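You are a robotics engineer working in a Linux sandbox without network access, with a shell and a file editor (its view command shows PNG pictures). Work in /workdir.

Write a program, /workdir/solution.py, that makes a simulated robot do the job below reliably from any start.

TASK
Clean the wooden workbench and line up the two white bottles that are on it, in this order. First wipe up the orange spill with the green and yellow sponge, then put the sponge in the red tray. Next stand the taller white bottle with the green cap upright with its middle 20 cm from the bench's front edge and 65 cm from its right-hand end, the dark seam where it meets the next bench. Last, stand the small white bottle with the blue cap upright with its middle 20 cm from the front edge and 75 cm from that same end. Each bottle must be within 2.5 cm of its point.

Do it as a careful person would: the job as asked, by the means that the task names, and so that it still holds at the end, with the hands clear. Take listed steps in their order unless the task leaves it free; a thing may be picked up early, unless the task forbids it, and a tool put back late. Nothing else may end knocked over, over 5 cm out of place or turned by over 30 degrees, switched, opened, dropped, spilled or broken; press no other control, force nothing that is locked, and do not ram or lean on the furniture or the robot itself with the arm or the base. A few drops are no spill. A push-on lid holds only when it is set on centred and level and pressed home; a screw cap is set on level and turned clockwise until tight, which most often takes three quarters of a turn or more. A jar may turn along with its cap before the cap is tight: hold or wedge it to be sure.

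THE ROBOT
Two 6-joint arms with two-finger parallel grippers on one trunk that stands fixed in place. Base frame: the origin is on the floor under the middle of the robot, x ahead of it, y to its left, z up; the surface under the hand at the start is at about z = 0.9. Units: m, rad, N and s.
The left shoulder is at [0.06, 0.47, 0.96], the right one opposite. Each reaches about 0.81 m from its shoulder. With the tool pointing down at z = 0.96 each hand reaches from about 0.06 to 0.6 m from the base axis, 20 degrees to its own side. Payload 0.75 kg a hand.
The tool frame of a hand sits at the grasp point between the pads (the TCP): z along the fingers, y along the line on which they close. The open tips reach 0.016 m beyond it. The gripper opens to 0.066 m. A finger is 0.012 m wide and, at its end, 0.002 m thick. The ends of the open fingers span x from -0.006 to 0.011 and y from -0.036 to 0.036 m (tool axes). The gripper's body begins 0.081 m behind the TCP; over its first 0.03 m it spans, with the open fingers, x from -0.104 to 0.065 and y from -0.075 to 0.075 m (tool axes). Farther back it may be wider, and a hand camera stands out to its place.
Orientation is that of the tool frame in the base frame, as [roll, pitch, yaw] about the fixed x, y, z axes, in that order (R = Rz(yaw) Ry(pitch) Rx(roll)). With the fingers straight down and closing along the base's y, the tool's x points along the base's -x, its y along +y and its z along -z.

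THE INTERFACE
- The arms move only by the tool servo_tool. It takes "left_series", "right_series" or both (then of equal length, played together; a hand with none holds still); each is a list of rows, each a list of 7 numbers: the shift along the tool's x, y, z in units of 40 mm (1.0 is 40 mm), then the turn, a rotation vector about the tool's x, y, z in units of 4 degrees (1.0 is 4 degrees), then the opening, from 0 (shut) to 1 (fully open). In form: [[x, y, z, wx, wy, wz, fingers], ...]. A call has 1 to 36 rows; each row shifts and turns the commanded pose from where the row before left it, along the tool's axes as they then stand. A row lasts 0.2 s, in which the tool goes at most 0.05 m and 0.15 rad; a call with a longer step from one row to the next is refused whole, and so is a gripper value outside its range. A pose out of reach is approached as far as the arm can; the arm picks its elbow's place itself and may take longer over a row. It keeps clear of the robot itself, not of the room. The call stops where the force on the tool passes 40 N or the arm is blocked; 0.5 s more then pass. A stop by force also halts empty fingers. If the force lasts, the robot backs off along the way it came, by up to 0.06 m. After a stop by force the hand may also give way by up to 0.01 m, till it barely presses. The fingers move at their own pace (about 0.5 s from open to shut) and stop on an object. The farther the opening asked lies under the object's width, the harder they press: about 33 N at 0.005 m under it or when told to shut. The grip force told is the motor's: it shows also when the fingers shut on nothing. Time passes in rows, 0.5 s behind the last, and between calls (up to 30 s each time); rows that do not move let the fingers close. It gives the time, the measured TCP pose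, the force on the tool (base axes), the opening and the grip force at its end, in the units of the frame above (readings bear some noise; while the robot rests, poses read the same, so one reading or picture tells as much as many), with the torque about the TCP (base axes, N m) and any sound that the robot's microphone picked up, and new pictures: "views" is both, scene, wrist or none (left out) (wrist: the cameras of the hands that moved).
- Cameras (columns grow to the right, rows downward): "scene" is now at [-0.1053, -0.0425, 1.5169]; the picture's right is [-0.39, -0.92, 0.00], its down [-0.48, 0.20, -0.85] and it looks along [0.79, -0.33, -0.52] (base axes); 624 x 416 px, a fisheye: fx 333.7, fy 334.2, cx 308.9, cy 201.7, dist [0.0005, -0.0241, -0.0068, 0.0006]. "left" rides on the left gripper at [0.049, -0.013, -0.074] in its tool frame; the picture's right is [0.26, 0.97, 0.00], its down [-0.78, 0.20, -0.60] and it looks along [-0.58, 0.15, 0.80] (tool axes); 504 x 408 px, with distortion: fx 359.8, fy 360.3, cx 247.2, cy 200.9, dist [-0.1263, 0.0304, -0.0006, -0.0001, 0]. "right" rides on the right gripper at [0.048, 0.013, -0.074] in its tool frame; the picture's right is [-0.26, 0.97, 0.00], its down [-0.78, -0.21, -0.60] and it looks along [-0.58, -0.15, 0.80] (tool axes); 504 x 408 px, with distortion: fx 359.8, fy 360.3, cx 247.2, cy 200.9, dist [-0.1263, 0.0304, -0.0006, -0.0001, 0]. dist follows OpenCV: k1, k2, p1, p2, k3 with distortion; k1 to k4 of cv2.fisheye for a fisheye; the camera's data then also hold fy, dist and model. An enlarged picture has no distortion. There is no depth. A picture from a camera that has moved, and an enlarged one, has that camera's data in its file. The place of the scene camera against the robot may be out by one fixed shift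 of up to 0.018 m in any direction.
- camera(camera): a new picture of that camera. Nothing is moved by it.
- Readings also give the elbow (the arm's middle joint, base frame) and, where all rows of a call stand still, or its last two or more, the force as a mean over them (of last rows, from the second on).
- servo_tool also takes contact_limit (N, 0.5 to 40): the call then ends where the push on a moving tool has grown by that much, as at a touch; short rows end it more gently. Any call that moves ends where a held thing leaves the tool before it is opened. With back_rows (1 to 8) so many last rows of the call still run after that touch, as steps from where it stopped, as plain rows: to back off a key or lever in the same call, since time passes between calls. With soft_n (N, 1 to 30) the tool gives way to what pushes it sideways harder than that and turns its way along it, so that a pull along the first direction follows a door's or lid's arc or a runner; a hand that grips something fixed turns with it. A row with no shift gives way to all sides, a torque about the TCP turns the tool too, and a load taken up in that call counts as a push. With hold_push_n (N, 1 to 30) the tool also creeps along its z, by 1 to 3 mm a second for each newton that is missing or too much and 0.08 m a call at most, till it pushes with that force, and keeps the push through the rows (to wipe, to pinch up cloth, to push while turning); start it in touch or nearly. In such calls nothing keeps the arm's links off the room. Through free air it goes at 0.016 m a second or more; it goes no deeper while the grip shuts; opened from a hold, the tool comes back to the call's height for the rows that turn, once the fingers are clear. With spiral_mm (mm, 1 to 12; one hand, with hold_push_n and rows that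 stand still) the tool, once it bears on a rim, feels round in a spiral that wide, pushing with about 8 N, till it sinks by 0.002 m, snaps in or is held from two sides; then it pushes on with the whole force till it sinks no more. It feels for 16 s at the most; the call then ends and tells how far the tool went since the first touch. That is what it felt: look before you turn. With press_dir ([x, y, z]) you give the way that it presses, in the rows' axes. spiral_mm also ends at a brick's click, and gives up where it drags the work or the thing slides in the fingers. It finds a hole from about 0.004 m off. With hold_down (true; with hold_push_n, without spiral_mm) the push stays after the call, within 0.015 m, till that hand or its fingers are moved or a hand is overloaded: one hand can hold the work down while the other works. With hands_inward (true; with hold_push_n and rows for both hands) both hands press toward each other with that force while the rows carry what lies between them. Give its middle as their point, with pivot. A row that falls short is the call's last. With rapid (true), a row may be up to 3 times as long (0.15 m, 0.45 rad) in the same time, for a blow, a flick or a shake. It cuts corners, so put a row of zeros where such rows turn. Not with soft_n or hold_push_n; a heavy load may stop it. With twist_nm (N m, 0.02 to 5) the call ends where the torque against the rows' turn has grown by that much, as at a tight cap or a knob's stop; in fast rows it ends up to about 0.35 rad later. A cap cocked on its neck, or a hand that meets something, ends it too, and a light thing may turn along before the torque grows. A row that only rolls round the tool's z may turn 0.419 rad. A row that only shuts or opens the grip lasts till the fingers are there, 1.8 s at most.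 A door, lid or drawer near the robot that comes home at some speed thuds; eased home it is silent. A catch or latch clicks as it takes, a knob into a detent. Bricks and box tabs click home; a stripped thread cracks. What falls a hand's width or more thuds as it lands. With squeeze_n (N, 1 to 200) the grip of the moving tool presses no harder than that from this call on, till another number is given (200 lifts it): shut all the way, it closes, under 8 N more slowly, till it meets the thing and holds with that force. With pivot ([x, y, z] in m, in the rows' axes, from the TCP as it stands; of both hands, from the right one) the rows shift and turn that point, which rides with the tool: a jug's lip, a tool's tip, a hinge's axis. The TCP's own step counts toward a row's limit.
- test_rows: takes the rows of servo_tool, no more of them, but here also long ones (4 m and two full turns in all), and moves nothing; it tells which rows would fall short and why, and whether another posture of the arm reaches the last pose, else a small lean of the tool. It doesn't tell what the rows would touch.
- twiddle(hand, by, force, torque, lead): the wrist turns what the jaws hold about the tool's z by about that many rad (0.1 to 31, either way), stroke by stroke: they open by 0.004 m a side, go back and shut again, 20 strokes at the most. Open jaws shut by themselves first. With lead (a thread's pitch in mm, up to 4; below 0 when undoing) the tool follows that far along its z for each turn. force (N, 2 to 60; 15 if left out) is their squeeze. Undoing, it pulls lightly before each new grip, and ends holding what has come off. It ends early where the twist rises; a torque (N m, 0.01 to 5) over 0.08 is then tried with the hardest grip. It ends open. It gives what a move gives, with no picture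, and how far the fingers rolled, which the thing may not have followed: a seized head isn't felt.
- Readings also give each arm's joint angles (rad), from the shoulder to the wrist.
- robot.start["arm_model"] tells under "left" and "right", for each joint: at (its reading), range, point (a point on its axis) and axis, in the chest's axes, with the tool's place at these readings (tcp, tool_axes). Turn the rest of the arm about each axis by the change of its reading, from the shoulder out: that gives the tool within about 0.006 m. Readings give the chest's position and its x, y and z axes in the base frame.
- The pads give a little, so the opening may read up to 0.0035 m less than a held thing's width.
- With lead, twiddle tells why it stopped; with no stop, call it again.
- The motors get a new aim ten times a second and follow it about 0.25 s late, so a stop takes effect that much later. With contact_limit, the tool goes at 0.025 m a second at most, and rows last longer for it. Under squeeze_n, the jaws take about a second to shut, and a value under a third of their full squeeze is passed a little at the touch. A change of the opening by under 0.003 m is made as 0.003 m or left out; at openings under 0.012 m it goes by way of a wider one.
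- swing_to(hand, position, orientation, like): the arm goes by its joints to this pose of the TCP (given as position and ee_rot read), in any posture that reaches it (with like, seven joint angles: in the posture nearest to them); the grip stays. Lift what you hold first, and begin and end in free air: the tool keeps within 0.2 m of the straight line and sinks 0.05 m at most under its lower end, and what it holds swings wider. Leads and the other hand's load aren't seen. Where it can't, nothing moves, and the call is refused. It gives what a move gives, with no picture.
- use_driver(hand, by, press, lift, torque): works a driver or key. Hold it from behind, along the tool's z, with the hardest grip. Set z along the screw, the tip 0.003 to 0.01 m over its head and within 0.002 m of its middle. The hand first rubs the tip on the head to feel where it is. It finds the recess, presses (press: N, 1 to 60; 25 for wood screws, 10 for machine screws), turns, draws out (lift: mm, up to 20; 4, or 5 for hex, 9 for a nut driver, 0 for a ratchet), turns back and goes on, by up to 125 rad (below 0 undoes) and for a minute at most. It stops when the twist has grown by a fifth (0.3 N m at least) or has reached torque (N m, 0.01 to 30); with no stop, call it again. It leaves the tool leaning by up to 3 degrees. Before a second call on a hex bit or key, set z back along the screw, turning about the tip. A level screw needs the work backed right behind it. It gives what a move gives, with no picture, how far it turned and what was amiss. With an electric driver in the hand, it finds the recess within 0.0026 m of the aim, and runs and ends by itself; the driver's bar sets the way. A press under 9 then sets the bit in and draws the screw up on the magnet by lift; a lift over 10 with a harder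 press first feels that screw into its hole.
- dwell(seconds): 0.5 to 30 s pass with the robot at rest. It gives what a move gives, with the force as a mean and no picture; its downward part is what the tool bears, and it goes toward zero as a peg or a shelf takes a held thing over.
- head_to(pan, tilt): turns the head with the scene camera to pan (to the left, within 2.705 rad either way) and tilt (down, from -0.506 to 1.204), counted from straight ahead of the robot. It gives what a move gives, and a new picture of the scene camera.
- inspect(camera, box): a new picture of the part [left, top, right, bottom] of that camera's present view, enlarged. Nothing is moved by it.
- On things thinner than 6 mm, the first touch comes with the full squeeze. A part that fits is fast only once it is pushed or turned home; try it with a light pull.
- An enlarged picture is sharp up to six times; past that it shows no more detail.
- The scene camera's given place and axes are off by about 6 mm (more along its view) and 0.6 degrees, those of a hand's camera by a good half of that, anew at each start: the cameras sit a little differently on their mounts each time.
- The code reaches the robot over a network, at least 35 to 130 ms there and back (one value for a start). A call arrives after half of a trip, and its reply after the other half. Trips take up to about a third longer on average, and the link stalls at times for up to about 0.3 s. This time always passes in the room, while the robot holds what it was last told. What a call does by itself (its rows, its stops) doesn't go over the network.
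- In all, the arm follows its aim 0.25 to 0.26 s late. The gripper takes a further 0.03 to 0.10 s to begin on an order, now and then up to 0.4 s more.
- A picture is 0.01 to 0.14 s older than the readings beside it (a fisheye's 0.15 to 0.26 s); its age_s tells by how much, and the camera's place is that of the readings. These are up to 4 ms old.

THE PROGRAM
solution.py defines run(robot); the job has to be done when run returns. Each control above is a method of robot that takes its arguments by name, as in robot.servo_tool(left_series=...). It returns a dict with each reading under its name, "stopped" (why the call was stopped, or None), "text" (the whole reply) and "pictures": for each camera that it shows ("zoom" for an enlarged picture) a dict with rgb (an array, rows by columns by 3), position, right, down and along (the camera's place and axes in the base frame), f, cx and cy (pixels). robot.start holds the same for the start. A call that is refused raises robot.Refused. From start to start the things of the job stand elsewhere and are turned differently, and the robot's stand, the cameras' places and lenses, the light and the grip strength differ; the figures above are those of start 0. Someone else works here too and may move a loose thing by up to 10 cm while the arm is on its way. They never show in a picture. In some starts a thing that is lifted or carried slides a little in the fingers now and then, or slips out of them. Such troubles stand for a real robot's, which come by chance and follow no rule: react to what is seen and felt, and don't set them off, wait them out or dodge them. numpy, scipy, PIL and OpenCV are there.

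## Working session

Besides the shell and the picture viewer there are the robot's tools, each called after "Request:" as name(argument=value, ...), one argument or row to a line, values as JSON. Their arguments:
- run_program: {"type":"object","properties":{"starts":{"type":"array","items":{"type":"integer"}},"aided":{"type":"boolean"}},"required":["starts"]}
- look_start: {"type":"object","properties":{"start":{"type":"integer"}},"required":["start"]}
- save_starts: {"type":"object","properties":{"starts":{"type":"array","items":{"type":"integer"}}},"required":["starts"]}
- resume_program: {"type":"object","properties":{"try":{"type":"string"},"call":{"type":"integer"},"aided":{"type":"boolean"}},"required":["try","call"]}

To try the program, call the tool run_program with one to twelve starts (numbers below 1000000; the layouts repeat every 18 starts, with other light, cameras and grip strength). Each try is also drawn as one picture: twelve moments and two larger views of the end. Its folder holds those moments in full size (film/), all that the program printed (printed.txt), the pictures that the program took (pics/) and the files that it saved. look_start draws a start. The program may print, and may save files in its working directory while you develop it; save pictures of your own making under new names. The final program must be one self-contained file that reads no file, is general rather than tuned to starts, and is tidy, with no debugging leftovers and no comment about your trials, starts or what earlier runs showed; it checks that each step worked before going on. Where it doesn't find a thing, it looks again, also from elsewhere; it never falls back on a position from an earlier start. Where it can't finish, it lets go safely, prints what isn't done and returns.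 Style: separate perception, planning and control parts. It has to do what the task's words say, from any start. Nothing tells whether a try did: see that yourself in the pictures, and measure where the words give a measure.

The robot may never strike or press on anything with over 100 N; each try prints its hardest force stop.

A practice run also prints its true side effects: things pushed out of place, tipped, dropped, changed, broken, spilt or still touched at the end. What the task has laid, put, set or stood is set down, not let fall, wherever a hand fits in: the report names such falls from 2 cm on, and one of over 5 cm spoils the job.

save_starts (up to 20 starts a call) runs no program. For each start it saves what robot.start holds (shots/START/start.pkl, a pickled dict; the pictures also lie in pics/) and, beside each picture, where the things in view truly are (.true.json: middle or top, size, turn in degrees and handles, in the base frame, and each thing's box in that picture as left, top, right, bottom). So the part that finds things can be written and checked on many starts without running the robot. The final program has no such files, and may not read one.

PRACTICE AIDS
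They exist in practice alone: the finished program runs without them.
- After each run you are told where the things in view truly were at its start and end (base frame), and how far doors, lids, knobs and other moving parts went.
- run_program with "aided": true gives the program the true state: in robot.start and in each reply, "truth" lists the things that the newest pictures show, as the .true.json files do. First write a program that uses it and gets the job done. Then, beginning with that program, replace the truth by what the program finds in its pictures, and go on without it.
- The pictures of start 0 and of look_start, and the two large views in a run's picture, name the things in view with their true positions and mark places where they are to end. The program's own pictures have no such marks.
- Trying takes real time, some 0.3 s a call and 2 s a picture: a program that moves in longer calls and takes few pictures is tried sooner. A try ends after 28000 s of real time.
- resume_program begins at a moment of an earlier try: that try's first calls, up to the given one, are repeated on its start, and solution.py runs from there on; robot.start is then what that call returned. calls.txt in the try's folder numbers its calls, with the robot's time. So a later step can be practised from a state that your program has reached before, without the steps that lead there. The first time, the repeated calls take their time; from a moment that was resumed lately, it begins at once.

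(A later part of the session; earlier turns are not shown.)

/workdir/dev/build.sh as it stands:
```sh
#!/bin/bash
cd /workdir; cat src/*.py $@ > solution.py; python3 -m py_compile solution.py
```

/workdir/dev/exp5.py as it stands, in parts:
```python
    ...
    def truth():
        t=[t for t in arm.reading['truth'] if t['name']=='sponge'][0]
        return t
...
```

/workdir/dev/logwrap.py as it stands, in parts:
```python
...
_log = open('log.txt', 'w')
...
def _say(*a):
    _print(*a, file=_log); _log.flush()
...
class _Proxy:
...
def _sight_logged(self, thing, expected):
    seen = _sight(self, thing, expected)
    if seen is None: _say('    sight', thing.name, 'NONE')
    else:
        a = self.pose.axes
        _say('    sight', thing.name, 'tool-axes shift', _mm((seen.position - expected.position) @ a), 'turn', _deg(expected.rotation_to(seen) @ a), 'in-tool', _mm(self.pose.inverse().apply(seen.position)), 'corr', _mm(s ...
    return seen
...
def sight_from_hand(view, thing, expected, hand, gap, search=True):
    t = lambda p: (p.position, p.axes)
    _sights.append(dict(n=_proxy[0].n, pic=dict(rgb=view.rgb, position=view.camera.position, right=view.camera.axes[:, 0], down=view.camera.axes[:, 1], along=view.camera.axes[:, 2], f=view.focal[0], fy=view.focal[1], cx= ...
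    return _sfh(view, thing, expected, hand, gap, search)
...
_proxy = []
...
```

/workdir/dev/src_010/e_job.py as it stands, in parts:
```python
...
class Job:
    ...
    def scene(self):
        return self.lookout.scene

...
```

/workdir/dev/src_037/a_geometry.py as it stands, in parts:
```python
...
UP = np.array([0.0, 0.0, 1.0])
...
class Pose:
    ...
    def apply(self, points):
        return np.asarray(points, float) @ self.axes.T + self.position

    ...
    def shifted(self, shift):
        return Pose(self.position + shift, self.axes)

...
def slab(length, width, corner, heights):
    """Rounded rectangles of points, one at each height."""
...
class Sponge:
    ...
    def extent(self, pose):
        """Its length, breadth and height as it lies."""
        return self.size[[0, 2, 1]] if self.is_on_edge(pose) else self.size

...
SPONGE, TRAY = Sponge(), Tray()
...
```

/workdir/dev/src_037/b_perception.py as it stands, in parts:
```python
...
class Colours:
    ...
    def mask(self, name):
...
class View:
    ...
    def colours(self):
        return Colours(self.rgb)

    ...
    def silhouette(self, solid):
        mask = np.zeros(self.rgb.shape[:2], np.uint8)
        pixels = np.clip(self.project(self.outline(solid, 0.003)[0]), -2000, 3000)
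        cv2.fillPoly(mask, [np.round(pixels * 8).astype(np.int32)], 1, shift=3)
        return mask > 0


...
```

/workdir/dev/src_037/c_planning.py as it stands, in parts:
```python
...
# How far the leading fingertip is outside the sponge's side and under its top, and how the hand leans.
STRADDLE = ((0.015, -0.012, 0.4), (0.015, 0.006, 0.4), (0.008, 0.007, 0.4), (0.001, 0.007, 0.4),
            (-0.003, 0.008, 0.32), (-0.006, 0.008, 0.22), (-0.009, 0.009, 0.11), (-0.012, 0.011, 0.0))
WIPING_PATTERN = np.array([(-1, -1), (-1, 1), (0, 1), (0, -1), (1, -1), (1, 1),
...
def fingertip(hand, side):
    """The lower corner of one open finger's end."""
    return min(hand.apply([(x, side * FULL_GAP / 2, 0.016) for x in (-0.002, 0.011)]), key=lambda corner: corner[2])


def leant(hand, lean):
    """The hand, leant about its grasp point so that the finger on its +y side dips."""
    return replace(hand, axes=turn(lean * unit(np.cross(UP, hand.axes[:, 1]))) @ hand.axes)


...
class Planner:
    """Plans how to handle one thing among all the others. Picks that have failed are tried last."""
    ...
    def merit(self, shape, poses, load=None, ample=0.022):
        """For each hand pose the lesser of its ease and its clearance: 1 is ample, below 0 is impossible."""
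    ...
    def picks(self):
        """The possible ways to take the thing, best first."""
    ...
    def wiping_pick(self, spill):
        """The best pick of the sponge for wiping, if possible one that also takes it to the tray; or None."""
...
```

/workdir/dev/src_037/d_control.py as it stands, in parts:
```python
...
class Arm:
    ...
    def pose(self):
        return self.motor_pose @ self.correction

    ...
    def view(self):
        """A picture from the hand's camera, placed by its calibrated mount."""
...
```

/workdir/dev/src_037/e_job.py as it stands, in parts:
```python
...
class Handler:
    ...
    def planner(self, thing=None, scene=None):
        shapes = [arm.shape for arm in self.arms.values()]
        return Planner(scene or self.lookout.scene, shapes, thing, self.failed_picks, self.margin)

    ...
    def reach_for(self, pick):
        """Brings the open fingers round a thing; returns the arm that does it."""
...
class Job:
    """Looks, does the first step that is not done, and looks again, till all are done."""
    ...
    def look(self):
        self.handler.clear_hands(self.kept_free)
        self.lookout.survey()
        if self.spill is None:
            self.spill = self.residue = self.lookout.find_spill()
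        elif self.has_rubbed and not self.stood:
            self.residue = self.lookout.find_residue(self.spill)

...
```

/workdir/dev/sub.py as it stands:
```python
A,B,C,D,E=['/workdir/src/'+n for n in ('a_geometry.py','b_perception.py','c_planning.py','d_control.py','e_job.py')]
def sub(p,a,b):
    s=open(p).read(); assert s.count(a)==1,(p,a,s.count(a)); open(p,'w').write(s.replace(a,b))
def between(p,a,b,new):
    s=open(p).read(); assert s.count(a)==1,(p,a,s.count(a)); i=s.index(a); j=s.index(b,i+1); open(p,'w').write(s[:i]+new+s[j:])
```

View /tmp/b.png

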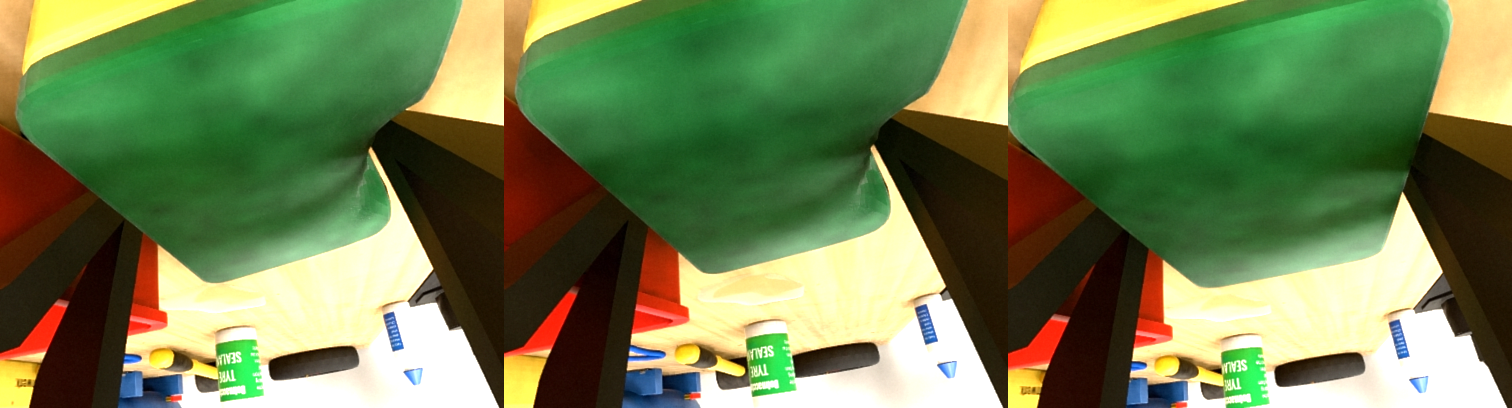

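```bash
cd /workdir; cat > dev/depth_test.py <<'EOF'

# ---- development: repeats the straddle at several depths ----
_BASE = STRADDLE
_state = dict(n=0)
def _straddle_alt(self, pick):
    _, breadth, height = SPONGE.extent(self.pose)
    def led_by(side):
        across, poses = side * pick.hand.axes[:, 1], []
        for i, (outside, depth, lean) in enumerate(_BASE):
            depth += _state['delta'] * (i > 0)
            hand = leant(pick.hand, side * lean)
            point = self.pose.position + (breadth / 2 + outside) * across + (height / 2 - depth) * UP
            poses.append(hand.shifted(point - fingertip(hand, side)))
        return poses
    def score(side):
        m = self.merit(pick.shape, led_by(side), pick.load)
        back = (self.pose.position - _state['home']) @ (side * pick.hand.axes[:, 1])
        return (m.min() > -0.1) * (10 + 5 * np.sign(back)) + m.mean()
    _state['lead'] = max((1, -1), key=score)
    return led_by(_state['lead'])
Planner.straddle = _straddle_alt
_lbf = lies_between_fingers
def lies_between_fingers(view, expected, hand, gap):
    ok = _lbf(view, expected, hand, gap)
    seen = sight_from_hand(view, SPONGE, expected, hand, gap, search=False); dents = None
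    if seen:
        bare = view.colours.mask("wood") | view.colours.mask("red"); dents = []
        for s in (1, -1):
            k = s * _state['lead'] * np.sign(seen.axes[:, 1] @ hand.axes[:, 1])
            top = view.silhouette(seen.apply(slab(0.05, 0.03, 0.001, (0.016,)) + (0, k * 0.0155, 0)))
            dents.append(round(float((top & bare).sum() / top.sum()), 3))
    t = _proxy[0].truth.get('sponge')
    _say('RESULT', _state['delta'], 'ok' if ok else 'REFUSED', 'lead', _state['lead'], 'dents', dents, 'roll', seen and round(float(seen.axes[2, 1]), 2), 'top', t and t['top_z'], 'call', _proxy[0].n)
    cv2.imwrite(f'straddle_{_state["n"]}.jpg', view.rgb[..., ::-1])
    return ok
def run(robot):
    _proxy.append(_Proxy(robot)); job = Job(_proxy[0]); h = job.handler
    first = int(abs(robot.start['left_position'][0]) * 1e4) % 4
    for n in range(8):
        _state['n'], _state['delta'] = n, (-0.003, 0.0, 0.003, 0.006)[(n + first + n // 4) % 4]
        try:
            job.look(); h.failed_picks.clear()
            _state.setdefault('home', job.lookout.scene.places[SPONGE].position)
            pick = h.planner(SPONGE).wiping_pick(job.residue) or h.planner(SPONGE).picks[0]
            h.reach_for(pick)
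        except (Setback, IndexError) as e:
            _say('##', e)
    job.look(); _log.close()
EOF
dev/build.sh dev/logwrap.py dev/depth_test.py; echo built
```

```text
built
```

Request:
run_program(
  starts=[1025,70,73,68,72,75,1013,1016],
  aided=true,
)

```text
start 1025: the program ran to its end; ended at 241 s after 206 calls; force stops 3, the hardest at 52 N; side effects: none; picture: runs/040_start1025/film.png
truly, at the start (base frame, m): sponge middle [0.363, -0.283, 0.916]; red tray middle [0.504, -0.294, 0.922], turned 101.0 degrees; tyre sealant bottle middle [0.473, 0.062, 0.965], turned 25.0 degrees; tyre bench top top [0.418, -0.03, 0.9], turned -90.0 degrees; thread lock bottle middle [0.287, 0.089, 0.945], turned 155.0 degrees; tube patch middle [0.35, -0.37, 0.901], turned 90.0 degrees; tube patch middle [0.37, -0.41, 0.901], turned 90.0 degrees; tube patch middle [0.35, -0.45, 0.901], turned 90.0 degrees; half-filled inner tube middle [0.45, -0.63, 0.915], turned 130.0 degrees
truly, at the end (base frame, m): sponge middle [0.422, -0.28, 0.916]; red tray middle [0.535, -0.291, 0.922], turned 90.0 degrees; tyre sealant bottle middle [0.473, 0.062, 0.965], turned 25.0 degrees; tyre bench top top [0.418, -0.03, 0.9], turned -90.0 degrees; thread lock bottle middle [0.287, 0.089, 0.945], turned 155.0 degrees; tube patch middle [0.35, -0.45, 0.901], turned 90.0 degrees; tube patch middle [0.37, -0.41, 0.901], turned 90.0 degrees; scooter wheel middle [0.42, 0.57, 0.925], turned -70.0 degrees; tube patch middle [0.35, -0.37, 0.901], turned 90.0 degrees; half-filled inner tube middle [0.45, -0.63, 0.915], turned 130.0 degrees; rubber mallet middle [0.595, 0.27, 0.929], turned 90.0 degrees
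truly, parts that move: patch press start button slides from 0 (shut) to 3 (open) mm: -0 at the start, -0 to -0 on the way, -0 at the end; patch press power switch turns from 0 (shut) to 50 (open) degrees: -0 at the start, -0 to -0 on the way, -0 at the end; bead breaker lever turns from 0 (shut) to 70 (open) degrees: -0 at the start, -0 to -0 on the way, -0 at the end

start 70: the program ran to its end; ended at 377 s after 297 calls; force stops 0; side effects: none; picture: runs/040_start70/film.png
truly, at the start (base frame, m): sponge middle [0.329, -0.211, 0.916]; red tray middle [0.476, -0.302, 0.922], turned 91.0 degrees; tyre sealant bottle middle [0.447, 0.028, 0.965], turned -124.0 degrees; tyre bench top top [0.368, -0.03, 0.9], turned -90.0 degrees; thread lock bottle middle [0.377, 0.068, 0.945], turned -97.0 degrees; tube patch middle [0.3, -0.37, 0.901], turned 90.0 degrees; tube patch middle [0.32, -0.41, 0.901], turned 90.0 degrees; tube patch middle [0.3, -0.45, 0.901], turned 90.0 degrees; air hose middle [0.637, -0.006, 0.912]; half-filled inner tube middle [0.4, -0.63, 0.915], turned 130.0 degrees
truly, at the end (base frame, m): sponge middle [0.319, -0.222, 0.916]; red tray middle [0.476, -0.302, 0.922], turned 91.0 degrees; tyre sealant bottle middle [0.447, 0.028, 0.965], turned -124.0 degrees; tyre bench top top [0.368, -0.03, 0.9], turned -90.0 degrees; thread lock bottle middle [0.377, 0.068, 0.945], turned -97.0 degrees; tube patch middle [0.3, -0.45, 0.901], turned 90.0 degrees; scooter wheel middle [0.37, 0.57, 0.925], turned -70.0 degrees; tube patch middle [0.32, -0.41, 0.901], turned 90.0 degrees; half-filled inner tube middle [0.4, -0.63, 0.915], turned 130.0 degrees; tube patch middle [0.3, -0.37, 0.901], turned 90.0 degrees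; rubber mallet middle [0.545, 0.27, 0.929], turned 90.0 degrees; patch press start button middle [0.593, -0.65, 0.93], slid to -0.0 (shut 0.0, open 0.003); patch press power switch middle [0.581, -0.705, 0.924], turned to -0.0 degrees (shut 0.0, open 50.0)
truly, parts that move: patch press start button slides from 0 (shut) to 3 (open) mm: -0 at the start, -0 to -0 on the way, -0 at the end; patch press power switch turns from 0 (shut) to 50 (open) degrees: -0 at the start, -0 to -0 on the way, -0 at the end; tyre inflator vent button slides from 0 (shut) to 3 (open) mm: -0 at the start, -0 to -0 on the way, -0 at the end

start 73: the program ran to its end; ended at 355 s after 249 calls; force stops 0; side effects: sponge tipped; sponge was laid on the spill, not wiped over it; picture: runs/040_start73/film.png
truly, at the start (base frame, m): sponge middle [0.261, 0.021, 0.916]; red tray middle [0.45, -0.18, 0.922], turned 90.0 degrees; tyre sealant bottle middle [0.428, 0.266, 0.965], turned -68.0 degrees; tyre bench top top [0.368, 0.12, 0.9], turned -90.0 degrees; thread lock bottle middle [0.323, 0.281, 0.945], turned -138.0 degrees; tube patch middle [0.3, -0.22, 0.901], turned 90.0 degrees; tube patch middle [0.32, -0.26, 0.901], turned 90.0 degrees; tube patch middle [0.3, -0.3, 0.901], turned 90.0 degrees; air hose middle [0.637, 0.144, 0.912]; rubber mallet middle [0.545, 0.42, 0.929], turned 90.0 degrees
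truly, at the end (base frame, m): sponge middle [0.267, 0.021, 0.933]; red tray middle [0.45, -0.18, 0.922], turned 90.0 degrees; tyre sealant bottle middle [0.428, 0.266, 0.965], turned -68.0 degrees; tyre bench top top [0.368, 0.12, 0.9], turned -90.0 degrees; thread lock bottle middle [0.323, 0.281, 0.945], turned -138.0 degrees; half-filled inner tube middle [0.4, -0.48, 0.915], turned 130.0 degrees; tube patch middle [0.3, -0.3, 0.901], turned 90.0 degrees; half-filled inner tube middle [0.36, -0.75, 0.915], turned 130.0 degrees; tube patch middle [0.32, -0.26, 0.901], turned 90.0 degrees; rubber mallet middle [0.545, 0.42, 0.929], turned 90.0 degrees; scooter wheel middle [0.37, 0.72, 0.925], turned -70.0 degrees; patch press power switch middle [0.581, -0.555, 0.924], turned to -0.0 degrees (shut 0.0, open 50.0); tube patch middle [0.3, -0.22, 0.901], turned 90.0 degrees; patch press start button middle [0.593, -0.5, 0.93], slid to -0.0 (shut 0.0, open 0.003)
truly, parts that move: patch press power switch turns from 0 (shut) to 50 (open) degrees: -0 at the start, -0 to -0 on the way, -0 at the end; patch press start button slides from 0 (shut) to 3 (open) mm: -0 at the start, -0 to -0 on the way, -0 at the end

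start 68: the program ran to its end; ended at 428 s after 311 calls; force stops 0; side effects: none; picture: runs/040_start68/film.png
truly, at the start (base frame, m): sponge middle [0.272, -0.129, 0.916]; red tray middle [0.442, -0.328, 0.922], turned -161.0 degrees; tyre sealant bottle middle [0.428, 0.133, 0.965], turned -65.0 degrees; tyre bench top top [0.368, 0.02, 0.9], turned -90.0 degrees; thread lock bottle middle [0.292, 0.114, 0.945], turned -82.0 degrees; tube patch middle [0.3, -0.32, 0.901], turned 90.0 degrees; tube patch middle [0.32, -0.36, 0.901], turned 90.0 degrees; tube patch middle [0.3, -0.4, 0.901], turned 90.0 degrees; half-filled inner tube middle [0.4, -0.58, 0.915], turned 130.0 degrees; air hose middle [0.637, 0.043, 0.912]; air chuck middle [0.71, -0.085, 0.957], turned -90.0 degrees
truly, at the end (base frame, m): sponge middle [0.266, -0.135, 0.916]; red tray middle [0.442, -0.328, 0.922], turned -161.0 degrees; tyre sealant bottle middle [0.428, 0.133, 0.965], turned -65.0 degrees; tyre bench top top [0.368, 0.02, 0.9], turned -90.0 degrees; thread lock bottle middle [0.292, 0.114, 0.945], turned -82.0 degrees; half-filled inner tube middle [0.4, -0.58, 0.915], turned 130.0 degrees; tube patch middle [0.3, -0.4, 0.901], turned 90.0 degrees; scooter wheel middle [0.37, 0.62, 0.925], turned -70.0 degrees; tube patch middle [0.32, -0.36, 0.901], turned 90.0 degrees; tube patch middle [0.3, -0.32, 0.901], turned 90.0 degrees; rubber mallet middle [0.545, 0.32, 0.929], turned 90.0 degrees; patch press start button middle [0.593, -0.6, 0.93], slid to -0.0 (shut 0.0, open 0.003); patch press power switch middle [0.58, -0.655, 0.924], turned to -0.0 degrees (shut 0.0, open 50.0); half-filled inner tube middle [0.36, -0.85, 0.915], turned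 130.0 degrees
truly, parts that move: patch press start button slides from 0 (shut) to 3 (open) mm: -0 at the start, -0 to -0 on the way, -0 at the end; patch press power switch turns from 0 (shut) to 50 (open) degrees: -0 at the start, -0 to -0 on the way, -0 at the end

start 72: the program ran to its end; ended at 371 s after 286 calls; force stops 0; side effects: none; picture: runs/040_start72/film.png
truly, at the start (base frame, m): sponge middle [0.308, -0.208, 0.916]; red tray middle [0.498, -0.268, 0.922], turned 81.0 degrees; tyre sealant bottle middle [0.475, 0.054, 0.965], turned -173.0 degrees; tyre bench top top [0.418, -0.03, 0.9], turned -90.0 degrees; thread lock bottle middle [0.338, 0.041, 0.945], turned -64.0 degrees; tube patch middle [0.35, -0.37, 0.901], turned 90.0 degrees; tube patch middle [0.37, -0.41, 0.901], turned 90.0 degrees; tube patch middle [0.35, -0.45, 0.901], turned 90.0 degrees
truly, at the end (base frame, m): sponge middle [0.313, -0.207, 0.916]; red tray middle [0.498, -0.268, 0.922], turned 81.0 degrees; tyre sealant bottle middle [0.475, 0.054, 0.965], turned -173.0 degrees; tyre bench top top [0.418, -0.03, 0.9], turned -90.0 degrees; thread lock bottle middle [0.338, 0.041, 0.945], turned -64.0 degrees; tube patch middle [0.35, -0.45, 0.901], turned 90.0 degrees; tube patch middle [0.37, -0.41, 0.901], turned 90.0 degrees; scooter wheel middle [0.42, 0.57, 0.925], turned -70.0 degrees; tube patch middle [0.35, -0.37, 0.901], turned 90.0 degrees; half-filled inner tube middle [0.45, -0.63, 0.915], turned 130.0 degrees; rubber mallet middle [0.595, 0.27, 0.929], turned 90.0 degrees
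truly, parts that move: patch press start button slides from 0 (shut) to 3 (open) mm: -0 at the start, -0 to -0 on the way, -0 at the end

start 75: the program ran to its end; ended at 341 s after 295 calls; force stops 0; side effects: none; picture: runs/040_start75/film.png
truly, at the start (base frame, m): sponge middle [0.272, -0.16, 0.916]; red tray middle [0.446, -0.335, 0.922], turned -94.0 degrees; tyre sealant bottle middle [0.433, 0.192, 0.965], turned 91.0 degrees; tyre bench top top [0.368, 0.02, 0.9], turned -90.0 degrees; thread lock bottle middle [0.365, 0.185, 0.945], turned 148.0 degrees; tube patch middle [0.3, -0.32, 0.901], turned 90.0 degrees; tube patch middle [0.32, -0.36, 0.901], turned 90.0 degrees; tube patch middle [0.3, -0.4, 0.901], turned 90.0 degrees; air hose middle [0.637, 0.044, 0.912]; rubber mallet middle [0.545, 0.32, 0.929], turned 90.0 degrees
truly, at the end (base frame, m): sponge middle [0.277, -0.171, 0.916]; red tray middle [0.446, -0.335, 0.922], turned -94.0 degrees; tyre sealant bottle middle [0.433, 0.192, 0.965], turned 91.0 degrees; tyre bench top top [0.368, 0.02, 0.9], turned -90.0 degrees; thread lock bottle middle [0.365, 0.185, 0.945], turned 148.0 degrees; half-filled inner tube middle [0.4, -0.58, 0.915], turned 130.0 degrees; tube patch middle [0.3, -0.4, 0.901], turned 90.0 degrees; scooter wheel middle [0.37, 0.62, 0.925], turned -70.0 degrees; tube patch middle [0.32, -0.36, 0.901], turned 90.0 degrees; tube patch middle [0.3, -0.32, 0.901], turned 90.0 degrees; rubber mallet middle [0.545, 0.32, 0.929], turned 90.0 degrees; patch press start button middle [0.593, -0.6, 0.93], slid to -0.0 (shut 0.0, open 0.003); patch press power switch middle [0.581, -0.655, 0.924], turned to -0.0 degrees (shut 0.0, open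 50.0); half-filled inner tube middle [0.36, -0.85, 0.915], turned 130.0 degrees
truly, parts that move: patch press start button slides from 0 (shut) to 3 (open) mm: -0 at the start, -0 to -0 on the way, -0 at the end; patch press power switch turns from 0 (shut) to 50 (open) degrees: -0 at the start, -0 to -0 on the way, -0 at the end

start 1013: the program ran to its end; ended at 210 s after 181 calls; force stops 0; side effects: sponge tipped; sponge was laid on the spill, not wiped over it; picture: runs/040_start1013/film.png
truly, at the start (base frame, m): sponge middle [0.408, -0.208, 0.916]; red tray middle [0.475, -0.354, 0.922], turned -7.0 degrees; tyre sealant bottle middle [0.515, 0.1, 0.965], turned 126.0 degrees; tyre bench top top [0.418, 0.02, 0.9], turned -90.0 degrees; thread lock bottle middle [0.299, 0.128, 0.945], turned 60.0 degrees; tube patch middle [0.35, -0.32, 0.901], turned 90.0 degrees; tube patch middle [0.37, -0.36, 0.901], turned 90.0 degrees; tube patch middle [0.35, -0.4, 0.901], turned 90.0 degrees; air hose middle [0.687, 0.043, 0.912]
truly, at the end (base frame, m): sponge middle [0.413, -0.237, 0.933]; red tray middle [0.476, -0.363, 0.922], turned -3.0 degrees; tyre sealant bottle middle [0.515, 0.1, 0.965], turned 126.0 degrees; tyre bench top top [0.418, 0.02, 0.9], turned -90.0 degrees; thread lock bottle middle [0.299, 0.128, 0.945], turned 60.0 degrees; tube patch middle [0.35, -0.4, 0.901], turned 90.0 degrees; half-filled inner tube middle [0.45, -0.58, 0.915], turned 130.0 degrees; tube patch middle [0.37, -0.36, 0.901], turned 90.0 degrees; scooter wheel middle [0.42, 0.62, 0.925], turned -70.0 degrees; tube patch middle [0.35, -0.32, 0.901], turned 90.0 degrees; rubber mallet middle [0.595, 0.32, 0.929], turned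 90.0 degrees; half-filled inner tube middle [0.41, -0.85, 0.915], turned 130.0 degrees; patch press start button middle [0.643, -0.6, 0.93], slid to -0.0 (shut 0.0, open 0.003); patch press power switch middle [0.63, -0.655, 0.924], turned to -0.0 degrees (shut 0.0, open 50.0)
truly, parts that move: patch press start button slides from 0 (shut) to 3 (open) mm: -0 at the start, -0 to -0 on the way, -0 at the end; patch press power switch turns from 0 (shut) to 50 (open) degrees: -0 at the start, -0 to -0 on the way, -0 at the end

start 1016: the program ran to its end; ended at 326 s after 300 calls; force stops 0; side effects: none; picture: runs/040_start1016/film.png
truly, at the start (base frame, m): sponge middle [0.316, -0.14, 0.916]; red tray middle [0.481, -0.149, 0.922], turned -180.0 degrees; tyre sealant bottle middle [0.483, 0.178, 0.965], turned -26.0 degrees; tyre bench top top [0.418, 0.07, 0.9], turned -90.0 degrees; thread lock bottle middle [0.401, 0.179, 0.945], turned -2.0 degrees; tube patch middle [0.35, -0.27, 0.901], turned 90.0 degrees; tube patch middle [0.37, -0.31, 0.901], turned 90.0 degrees; tube patch middle [0.35, -0.35, 0.901], turned 90.0 degrees; air hose middle [0.687, 0.093, 0.912]; rubber mallet middle [0.595, 0.37, 0.929], turned 90.0 degrees
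truly, at the end (base frame, m): sponge middle [0.309, -0.139, 0.916]; red tray middle [0.481, -0.149, 0.922], turned -180.0 degrees; tyre sealant bottle middle [0.483, 0.178, 0.965], turned -26.0 degrees; tyre bench top top [0.418, 0.07, 0.9], turned -90.0 degrees; thread lock bottle middle [0.401, 0.179, 0.945], turned -2.0 degrees; half-filled inner tube middle [0.45, -0.53, 0.915], turned 130.0 degrees; tube patch middle [0.35, -0.35, 0.901], turned 90.0 degrees; scooter wheel middle [0.42, 0.67, 0.925], turned -70.0 degrees; tube patch middle [0.37, -0.31, 0.901], turned 90.0 degrees; tube patch middle [0.35, -0.27, 0.901], turned 90.0 degrees; half-filled inner tube middle [0.41, -0.8, 0.915], turned 130.0 degrees; rubber mallet middle [0.595, 0.37, 0.929], turned 90.0 degrees; patch press power switch middle [0.63, -0.605, 0.924], turned to -0.0 degrees (shut 0.0, open 50.0); patch press start button middle [0.643, -0.55, 0.93], slid to -0.0 (shut 0.0, open 0.003)
truly, parts that move: patch press power switch turns from 0 (shut) to 50 (open) degrees: -0 at the start, -0 to -0 on the way, -0 at the end; patch press start button slides from 0 (shut) to 3 (open) mm: -0 at the start, -0 to -0 on the way, -0 at the end
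```

```bash
cd /workdir; for d in runs/040_*; do echo == ${d##*start}; grep -E "^RESULT|^##" $d/log.txt | grep -v "does not lie flat" | cut -c1-100 | sed 's/RESULT //'; done
```

```text
== 1013
0.0 ok lead 1 dents [0.0, 0.0] roll 0.0 top 0.932 call 29
0.003 REFUSED lead 1 dents None roll None top 0.968 call 64
== 1016
0.006 ok lead 1 dents [0.0, 0.0] roll 0.0 top 0.932 call 31
-0.003 ok lead -1 dents [0.0, 0.0] roll 0.0 top 0.932 call 68
0.0 ok lead 1 dents [0.0, 0.0] roll 0.0 top 0.932 call 104
0.003 ok lead -1 dents [0.0, 0.0] roll 0.0 top 0.932 call 140
-0.003 ok lead 1 dents [0.0, 0.0] roll 0.0 top 0.932 call 176
0.0 ok lead -1 dents [0.0, 0.0] roll 0.02 top 0.932 call 211
0.003 ok lead 1 dents [0.0, 0.0] roll 0.0 top 0.932 call 248
0.006 ok lead -1 dents [0.0, 0.0] roll -0.01 top 0.932 call 285
== 1025
0.003 ok lead 1 dents [0.0, 0.0] roll -0.0 top 0.932 call 32
0.006 ok lead 1 dents [0.0, 0.0] roll -0.0 top 0.932 call 69
-0.003 REFUSED lead 1 dents [0.018, 0.0] roll -0.09 top 0.937 call 103
0.0 ok lead 1 dents [0.0, 0.0] roll -0.0 top 0.932 call 136
0.006 ok lead 1 dents [0.0, 0.0] roll 0.01 top 0.932 call 176
## list index out of range
## list index out of range
## list index out of range
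== 68
0.0 ok lead 1 dents [0.0, 0.0] roll -0.01 top 0.932 call 31
0.003 ok lead -1 dents [0.008, 0.0] roll 0.0 top 0.932 call 70
0.006 ok lead 1 dents [0.0, 0.0] roll -0.01 top 0.932 call 110
-0.003 ok lead 1 dents [0.0, 0.0] roll 0.01 top 0.932 call 148
0.003 ok lead 1 dents [0.0, 0.0] roll -0.01 top 0.932 call 185
0.006 ok lead 1 dents [0.0, 0.0] roll 0.01 top 0.932 call 223
-0.003 ok lead -1 dents [0.0, 0.0] roll 0.0 top 0.932 call 260
0.0 ok lead 1 dents [0.0, 0.0] roll 0.01 top 0.932 call 296
== 70
0.006 ok lead -1 dents [0.0, 0.0] roll 0.01 top 0.932 call 31
-0.003 ok lead 1 dents [0.0, 0.0] roll 0.0 top 0.932 call 67
0.0 ok lead -1 dents [0.0, 0.0] roll 0.01 top 0.932 call 101
0.003 ok lead 1 dents [0.0, 0.0] roll 0.01 top 0.932 call 138
-0.003 ok lead -1 dents [0.0, 0.0] roll -0.06 top 0.932 call 173
0.0 ok lead 1 dents [0.0, 0.0] roll 0.01 top 0.932 call 209
0.003 ok lead -1 dents [0.0, 0.0] roll 0.0 top 0.932 call 244
0.006 ok lead 1 dents [0.0, 0.0] roll 0.0 top 0.932 call 282
== 72
0.006 ok lead 1 dents [0.0, 0.0] roll -0.0 top 0.932 call 30
-0.003 ok lead -1 dents [0.0, 0.0] roll -0.0 top 0.932 call 64
0.0 ok lead 1 dents [0.0, 0.0] roll -0.0 top 0.932 call 98
0.003 ok lead -1 dents [0.0, 0.0] roll -0.0 top 0.932 call 132
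-0.003 ok lead 1 dents [0.0, 0.0] roll -0.0 top 0.932 call 166
0.0 ok lead 1 dents [0.0, 0.0] roll -0.0 top 0.932 call 200
0.003 ok lead -1 dents [0.0, 0.0] roll -0.01 top 0.932 call 234
0.006 ok lead 1 dents [0.0, 0.0] roll -0.0 top 0.932 call 271
== 73
-0.003 ok lead 1 dents [0.0, 0.0] roll 0.09 top 0.937 call 33
0.0 REFUSED lead -1 dents None roll None top 0.975 call 72
== 75
-0.003 ok lead 1 dents [0.0, 0.0] roll -0.0 top 0.932 call 31
0.0 ok lead -1 dents [0.0, 0.0] roll 0.05 top 0.932 call 67
0.003 ok lead 1 dents [0.0, 0.0] roll -0.0 top 0.932 call 104
0.006 ok lead -1 dents [0.0, 0.0] roll 0.06 top 0.932 call 139
0.0 ok lead -1 dents [0.0, 0.0] roll -0.01 top 0.932 call 173
0.003 ok lead 1 dents [0.0, 0.0] roll -0.0 top 0.932 call 209
0.006 ok lead -1 dents [0.0, 0.0] roll -0.0 top 0.932 call 244
-0.003 ok lead 1 dents [0.0, 0.0] roll -0.0 top 0.932 call 280
```

```bash
cd /workdir; f(){ awk -v a=$2 -v b=$3 '($1+0>=a && $1+0<=b)||(p&&/^    sight/){print; p=1; next} {p=0}' runs/040_start$1/log.txt | sed 's/STOP stopped in \(row [0-9]*\)[^|]*/STOP \1 /; s/ g0.06[0-9]\/[0-9.]*//; s/ser //; s/tool-axes //' | cut -c1-150; echo; }; f 73 51 71; f 1013 48 63; grep -E "STOP" runs/040_start1025/log.txt | cut -c1-120
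```

```text
51 move<reach_for r5 t78 p[0.272, -0.299, 1.081] F[0.7, -1.0, 5.5]
52 move<reach_for r4 t79 p[0.273, -0.187, 1.045] F[-7.9, -10.3, -7.0]
53 move<reach_for r4 t81 p[0.276, -0.073, 1.012] F[-8.3, -14.3, -4.2]
54 move<reach_for r3 t82 p[0.276, -0.014, 0.996] F[-7.8, -15.8, -4.2]
55 ins zoom<notice_moves
56 cam view<sight
    sight sponge shift [-7.4, -0.8, 9.5] turn [3.4, 0.6, -4.7] in-tool [-2.9, -3.6, 95.5] corr [0.0, 0.0, 0.0] [0.0, 0.0, 0.0]
57 move<reach_for r3 t83 p[0.274, 0.01, 0.96] F[-7.6, -17.7, -2.5]
58 move<reach_for r1 t84 p[0.274, 0.01, 0.96] F[-2.1, -2.4, -7.4]
59 move<reach_for r1 t85 p[0.277, 0.009, 0.964] F[5.7, 13.5, -2.5]
60 cam view<sight
    sight sponge shift [-2.1, 2.0, -1.6] turn [-0.1, -0.3, -0.8] in-tool [3.5, 3.2, 55.4] corr [8.3, -4.5, -9.5] [-3.4, -0.6, 4.7]
61 move<straddle r4 t86 p[0.291, 0.021, 0.974] F[-12.8, -18.1, -4.3]
62 move<straddle r4 t88 p[0.302, 0.03, 0.972] F[-14.7, -19.8, -5.9]
63 move<straddle r4 t89 p[0.301, 0.031, 0.957] F[3.9, 3.8, 6.2]
64 straddle<reach_for r3 t90 p[0.294, 0.03, 0.949] F[16.6, 21.4, 1.0]
65 straddle<reach_for r3 t92 p[0.286, 0.033, 0.957] F[13.8, 19.4, 0.1]
66 straddle<reach_for r3 t93 p[0.279, 0.032, 0.953] F[13.8, 19.8, 0.4] | spong [0.278, 0.017, 0.916] 0.932
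67 straddle<reach_for r3 t94 p[0.273, 0.032, 0.95] F[12.7, 20.3, 1.8] | spong [0.276, 0.017, 0.916] 0.932
68 straddle<reach_for r3 t95 p[0.266, 0.03, 0.945] F[12.3, 19.2, 2.4] | spong [0.273, 0.016, 0.916] 0.932
69 straddle<reach_for r4 t96 p[0.262, 0.032, 0.942] F[7.9, 14.4, 1.7] | spong [0.271, 0.015, 0.916] 0.932
70 move<straddle r4 t98 p[0.263, 0.031, 0.931] F[3.3, 5.1, 9.7] | spong [0.272, 0.015, 0.917] 0.937
71 move<straddle r2 t99 p[0.265, 0.031, 0.921] F[-4.5, -11.5, 1.9] | spong [0.28, 0.015, 0.932] 0.968

48 move<reach_for r1 t59 p[0.401, -0.231, 0.996] F[12.8, 8.4, 3.1]
49 move<reach_for r1 t60 p[0.4, -0.233, 1.004] F[10.7, 9.7, 1.4]
50 ins zoom<notice_moves
51 cam view<sight
    sight sponge shift [-6.6, 4.4, 2.2] turn [1.3, -2.9, 0.7] in-tool [-3.6, 4.3, 91.9] corr [0.0, 0.0, 0.0] [0.0, 0.0, 0.0]
52 move<reach_for r3 t62 p[0.404, -0.223, 0.975] F[1.9, 1.4, 5.4]
53 cam view<sight
    sight sponge shift [0.5, 1.4, -1.1] turn [-0.1, -0.1, -0.3] in-tool [1.7, -0.0, 60.9] corr [1.9, -6.6, -2.1] [-1.3, 2.9, -0.7]
54 move<straddle r4 t64 p[0.41, -0.207, 0.972] F[-10.2, -11.8, -3.6]
55 move<straddle r4 t65 p[0.414, -0.196, 0.969] F[-9.2, -13.4, -3.7]
56 move<straddle r4 t66 p[0.412, -0.196, 0.949] F[1.4, 2.0, 6.0]
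57 straddle<reach_for r2 t67 p[0.415, -0.201, 0.945] F[11.3, 13.8, -0.7]
58 straddle<reach_for r3 t69 p[0.417, -0.208, 0.946] F[11.2, 13.1, -0.7] | spong [0.415, -0.229, 0.917] 0.933
59 straddle<reach_for r3 t70 p[0.42, -0.215, 0.946] F[11.0, 13.9, 0.1] | spong [0.416, -0.234, 0.917] 0.934
60 straddle<reach_for r3 t71 p[0.421, -0.219, 0.944] F[10.7, 12.1, 0.3] | spong [0.416, -0.234, 0.916] 0.932
61 straddle<reach_for r4 t73 p[0.424, -0.224, 0.941] F[12.2, 10.8, 1.3] | spong [0.417, -0.235, 0.918] 0.936
62 straddle<reach_for r4 t74 p[0.426, -0.228, 0.938] F[10.8, 9.6, 2.8] | spong [0.418, -0.237, 0.92] 0.942
63 move<straddle r3 t75 p[0.425, -0.23, 0.926] F[2.9, 2.7, 6.5] | spong [0.415, -0.242, 0.934] 0.968 | red t [0.476, -0.362, 0.922] 0

170 ser move<straddle r3 t206 p[0.426, -0.277, 0.939] F[-7.2, -1.7, 0.9] g0.064/0.1 STOP stopped in row 3 (right hand): 
172 ser move<straddle r3 t209 p[0.426, -0.277, 0.938] F[-3.7, -1.7, 4.4] g0.064/0.0 STOP stopped in row 3 (right hand): 
174 ser move<straddle r3 t212 p[0.426, -0.277, 0.937] F[-3.7, -0.5, 3.9] g0.064/0.0 STOP stopped in row 3 (right hand): 
```

```bash
cd /workdir/dev; python3 - <<'EOF'
from sub import *
sub(C,'''STRADDLE = ((0.015, -0.012, 0.4), (0.015, 0.006, 0.4), (0.008, 0.007, 0.4), (0.001, 0.007, 0.4),
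            (-0.003, 0.008, 0.32), (-0.006, 0.008, 0.22), (-0.009, 0.009, 0.11), (-0.012, 0.011, 0.0))''',
'''STRADDLE = ((0.015, -0.012, 0.4), (0.015, 0.011, 0.4), (0.008, 0.012, 0.4), (0.001, 0.012, 0.4),
            (-0.003, 0.013, 0.32), (-0.006, 0.013, 0.22), (-0.009, 0.014, 0.11), (-0.012, 0.016, 0.0))''')
sub('depth_test.py',"(-0.003, 0.0, 0.003, 0.006)[","(0.0, 0.004, 0.0, 0.0)[")
EOF
cd ..; dev/build.sh dev/logwrap.py dev/depth_test.py; echo built
```

```text
built
```

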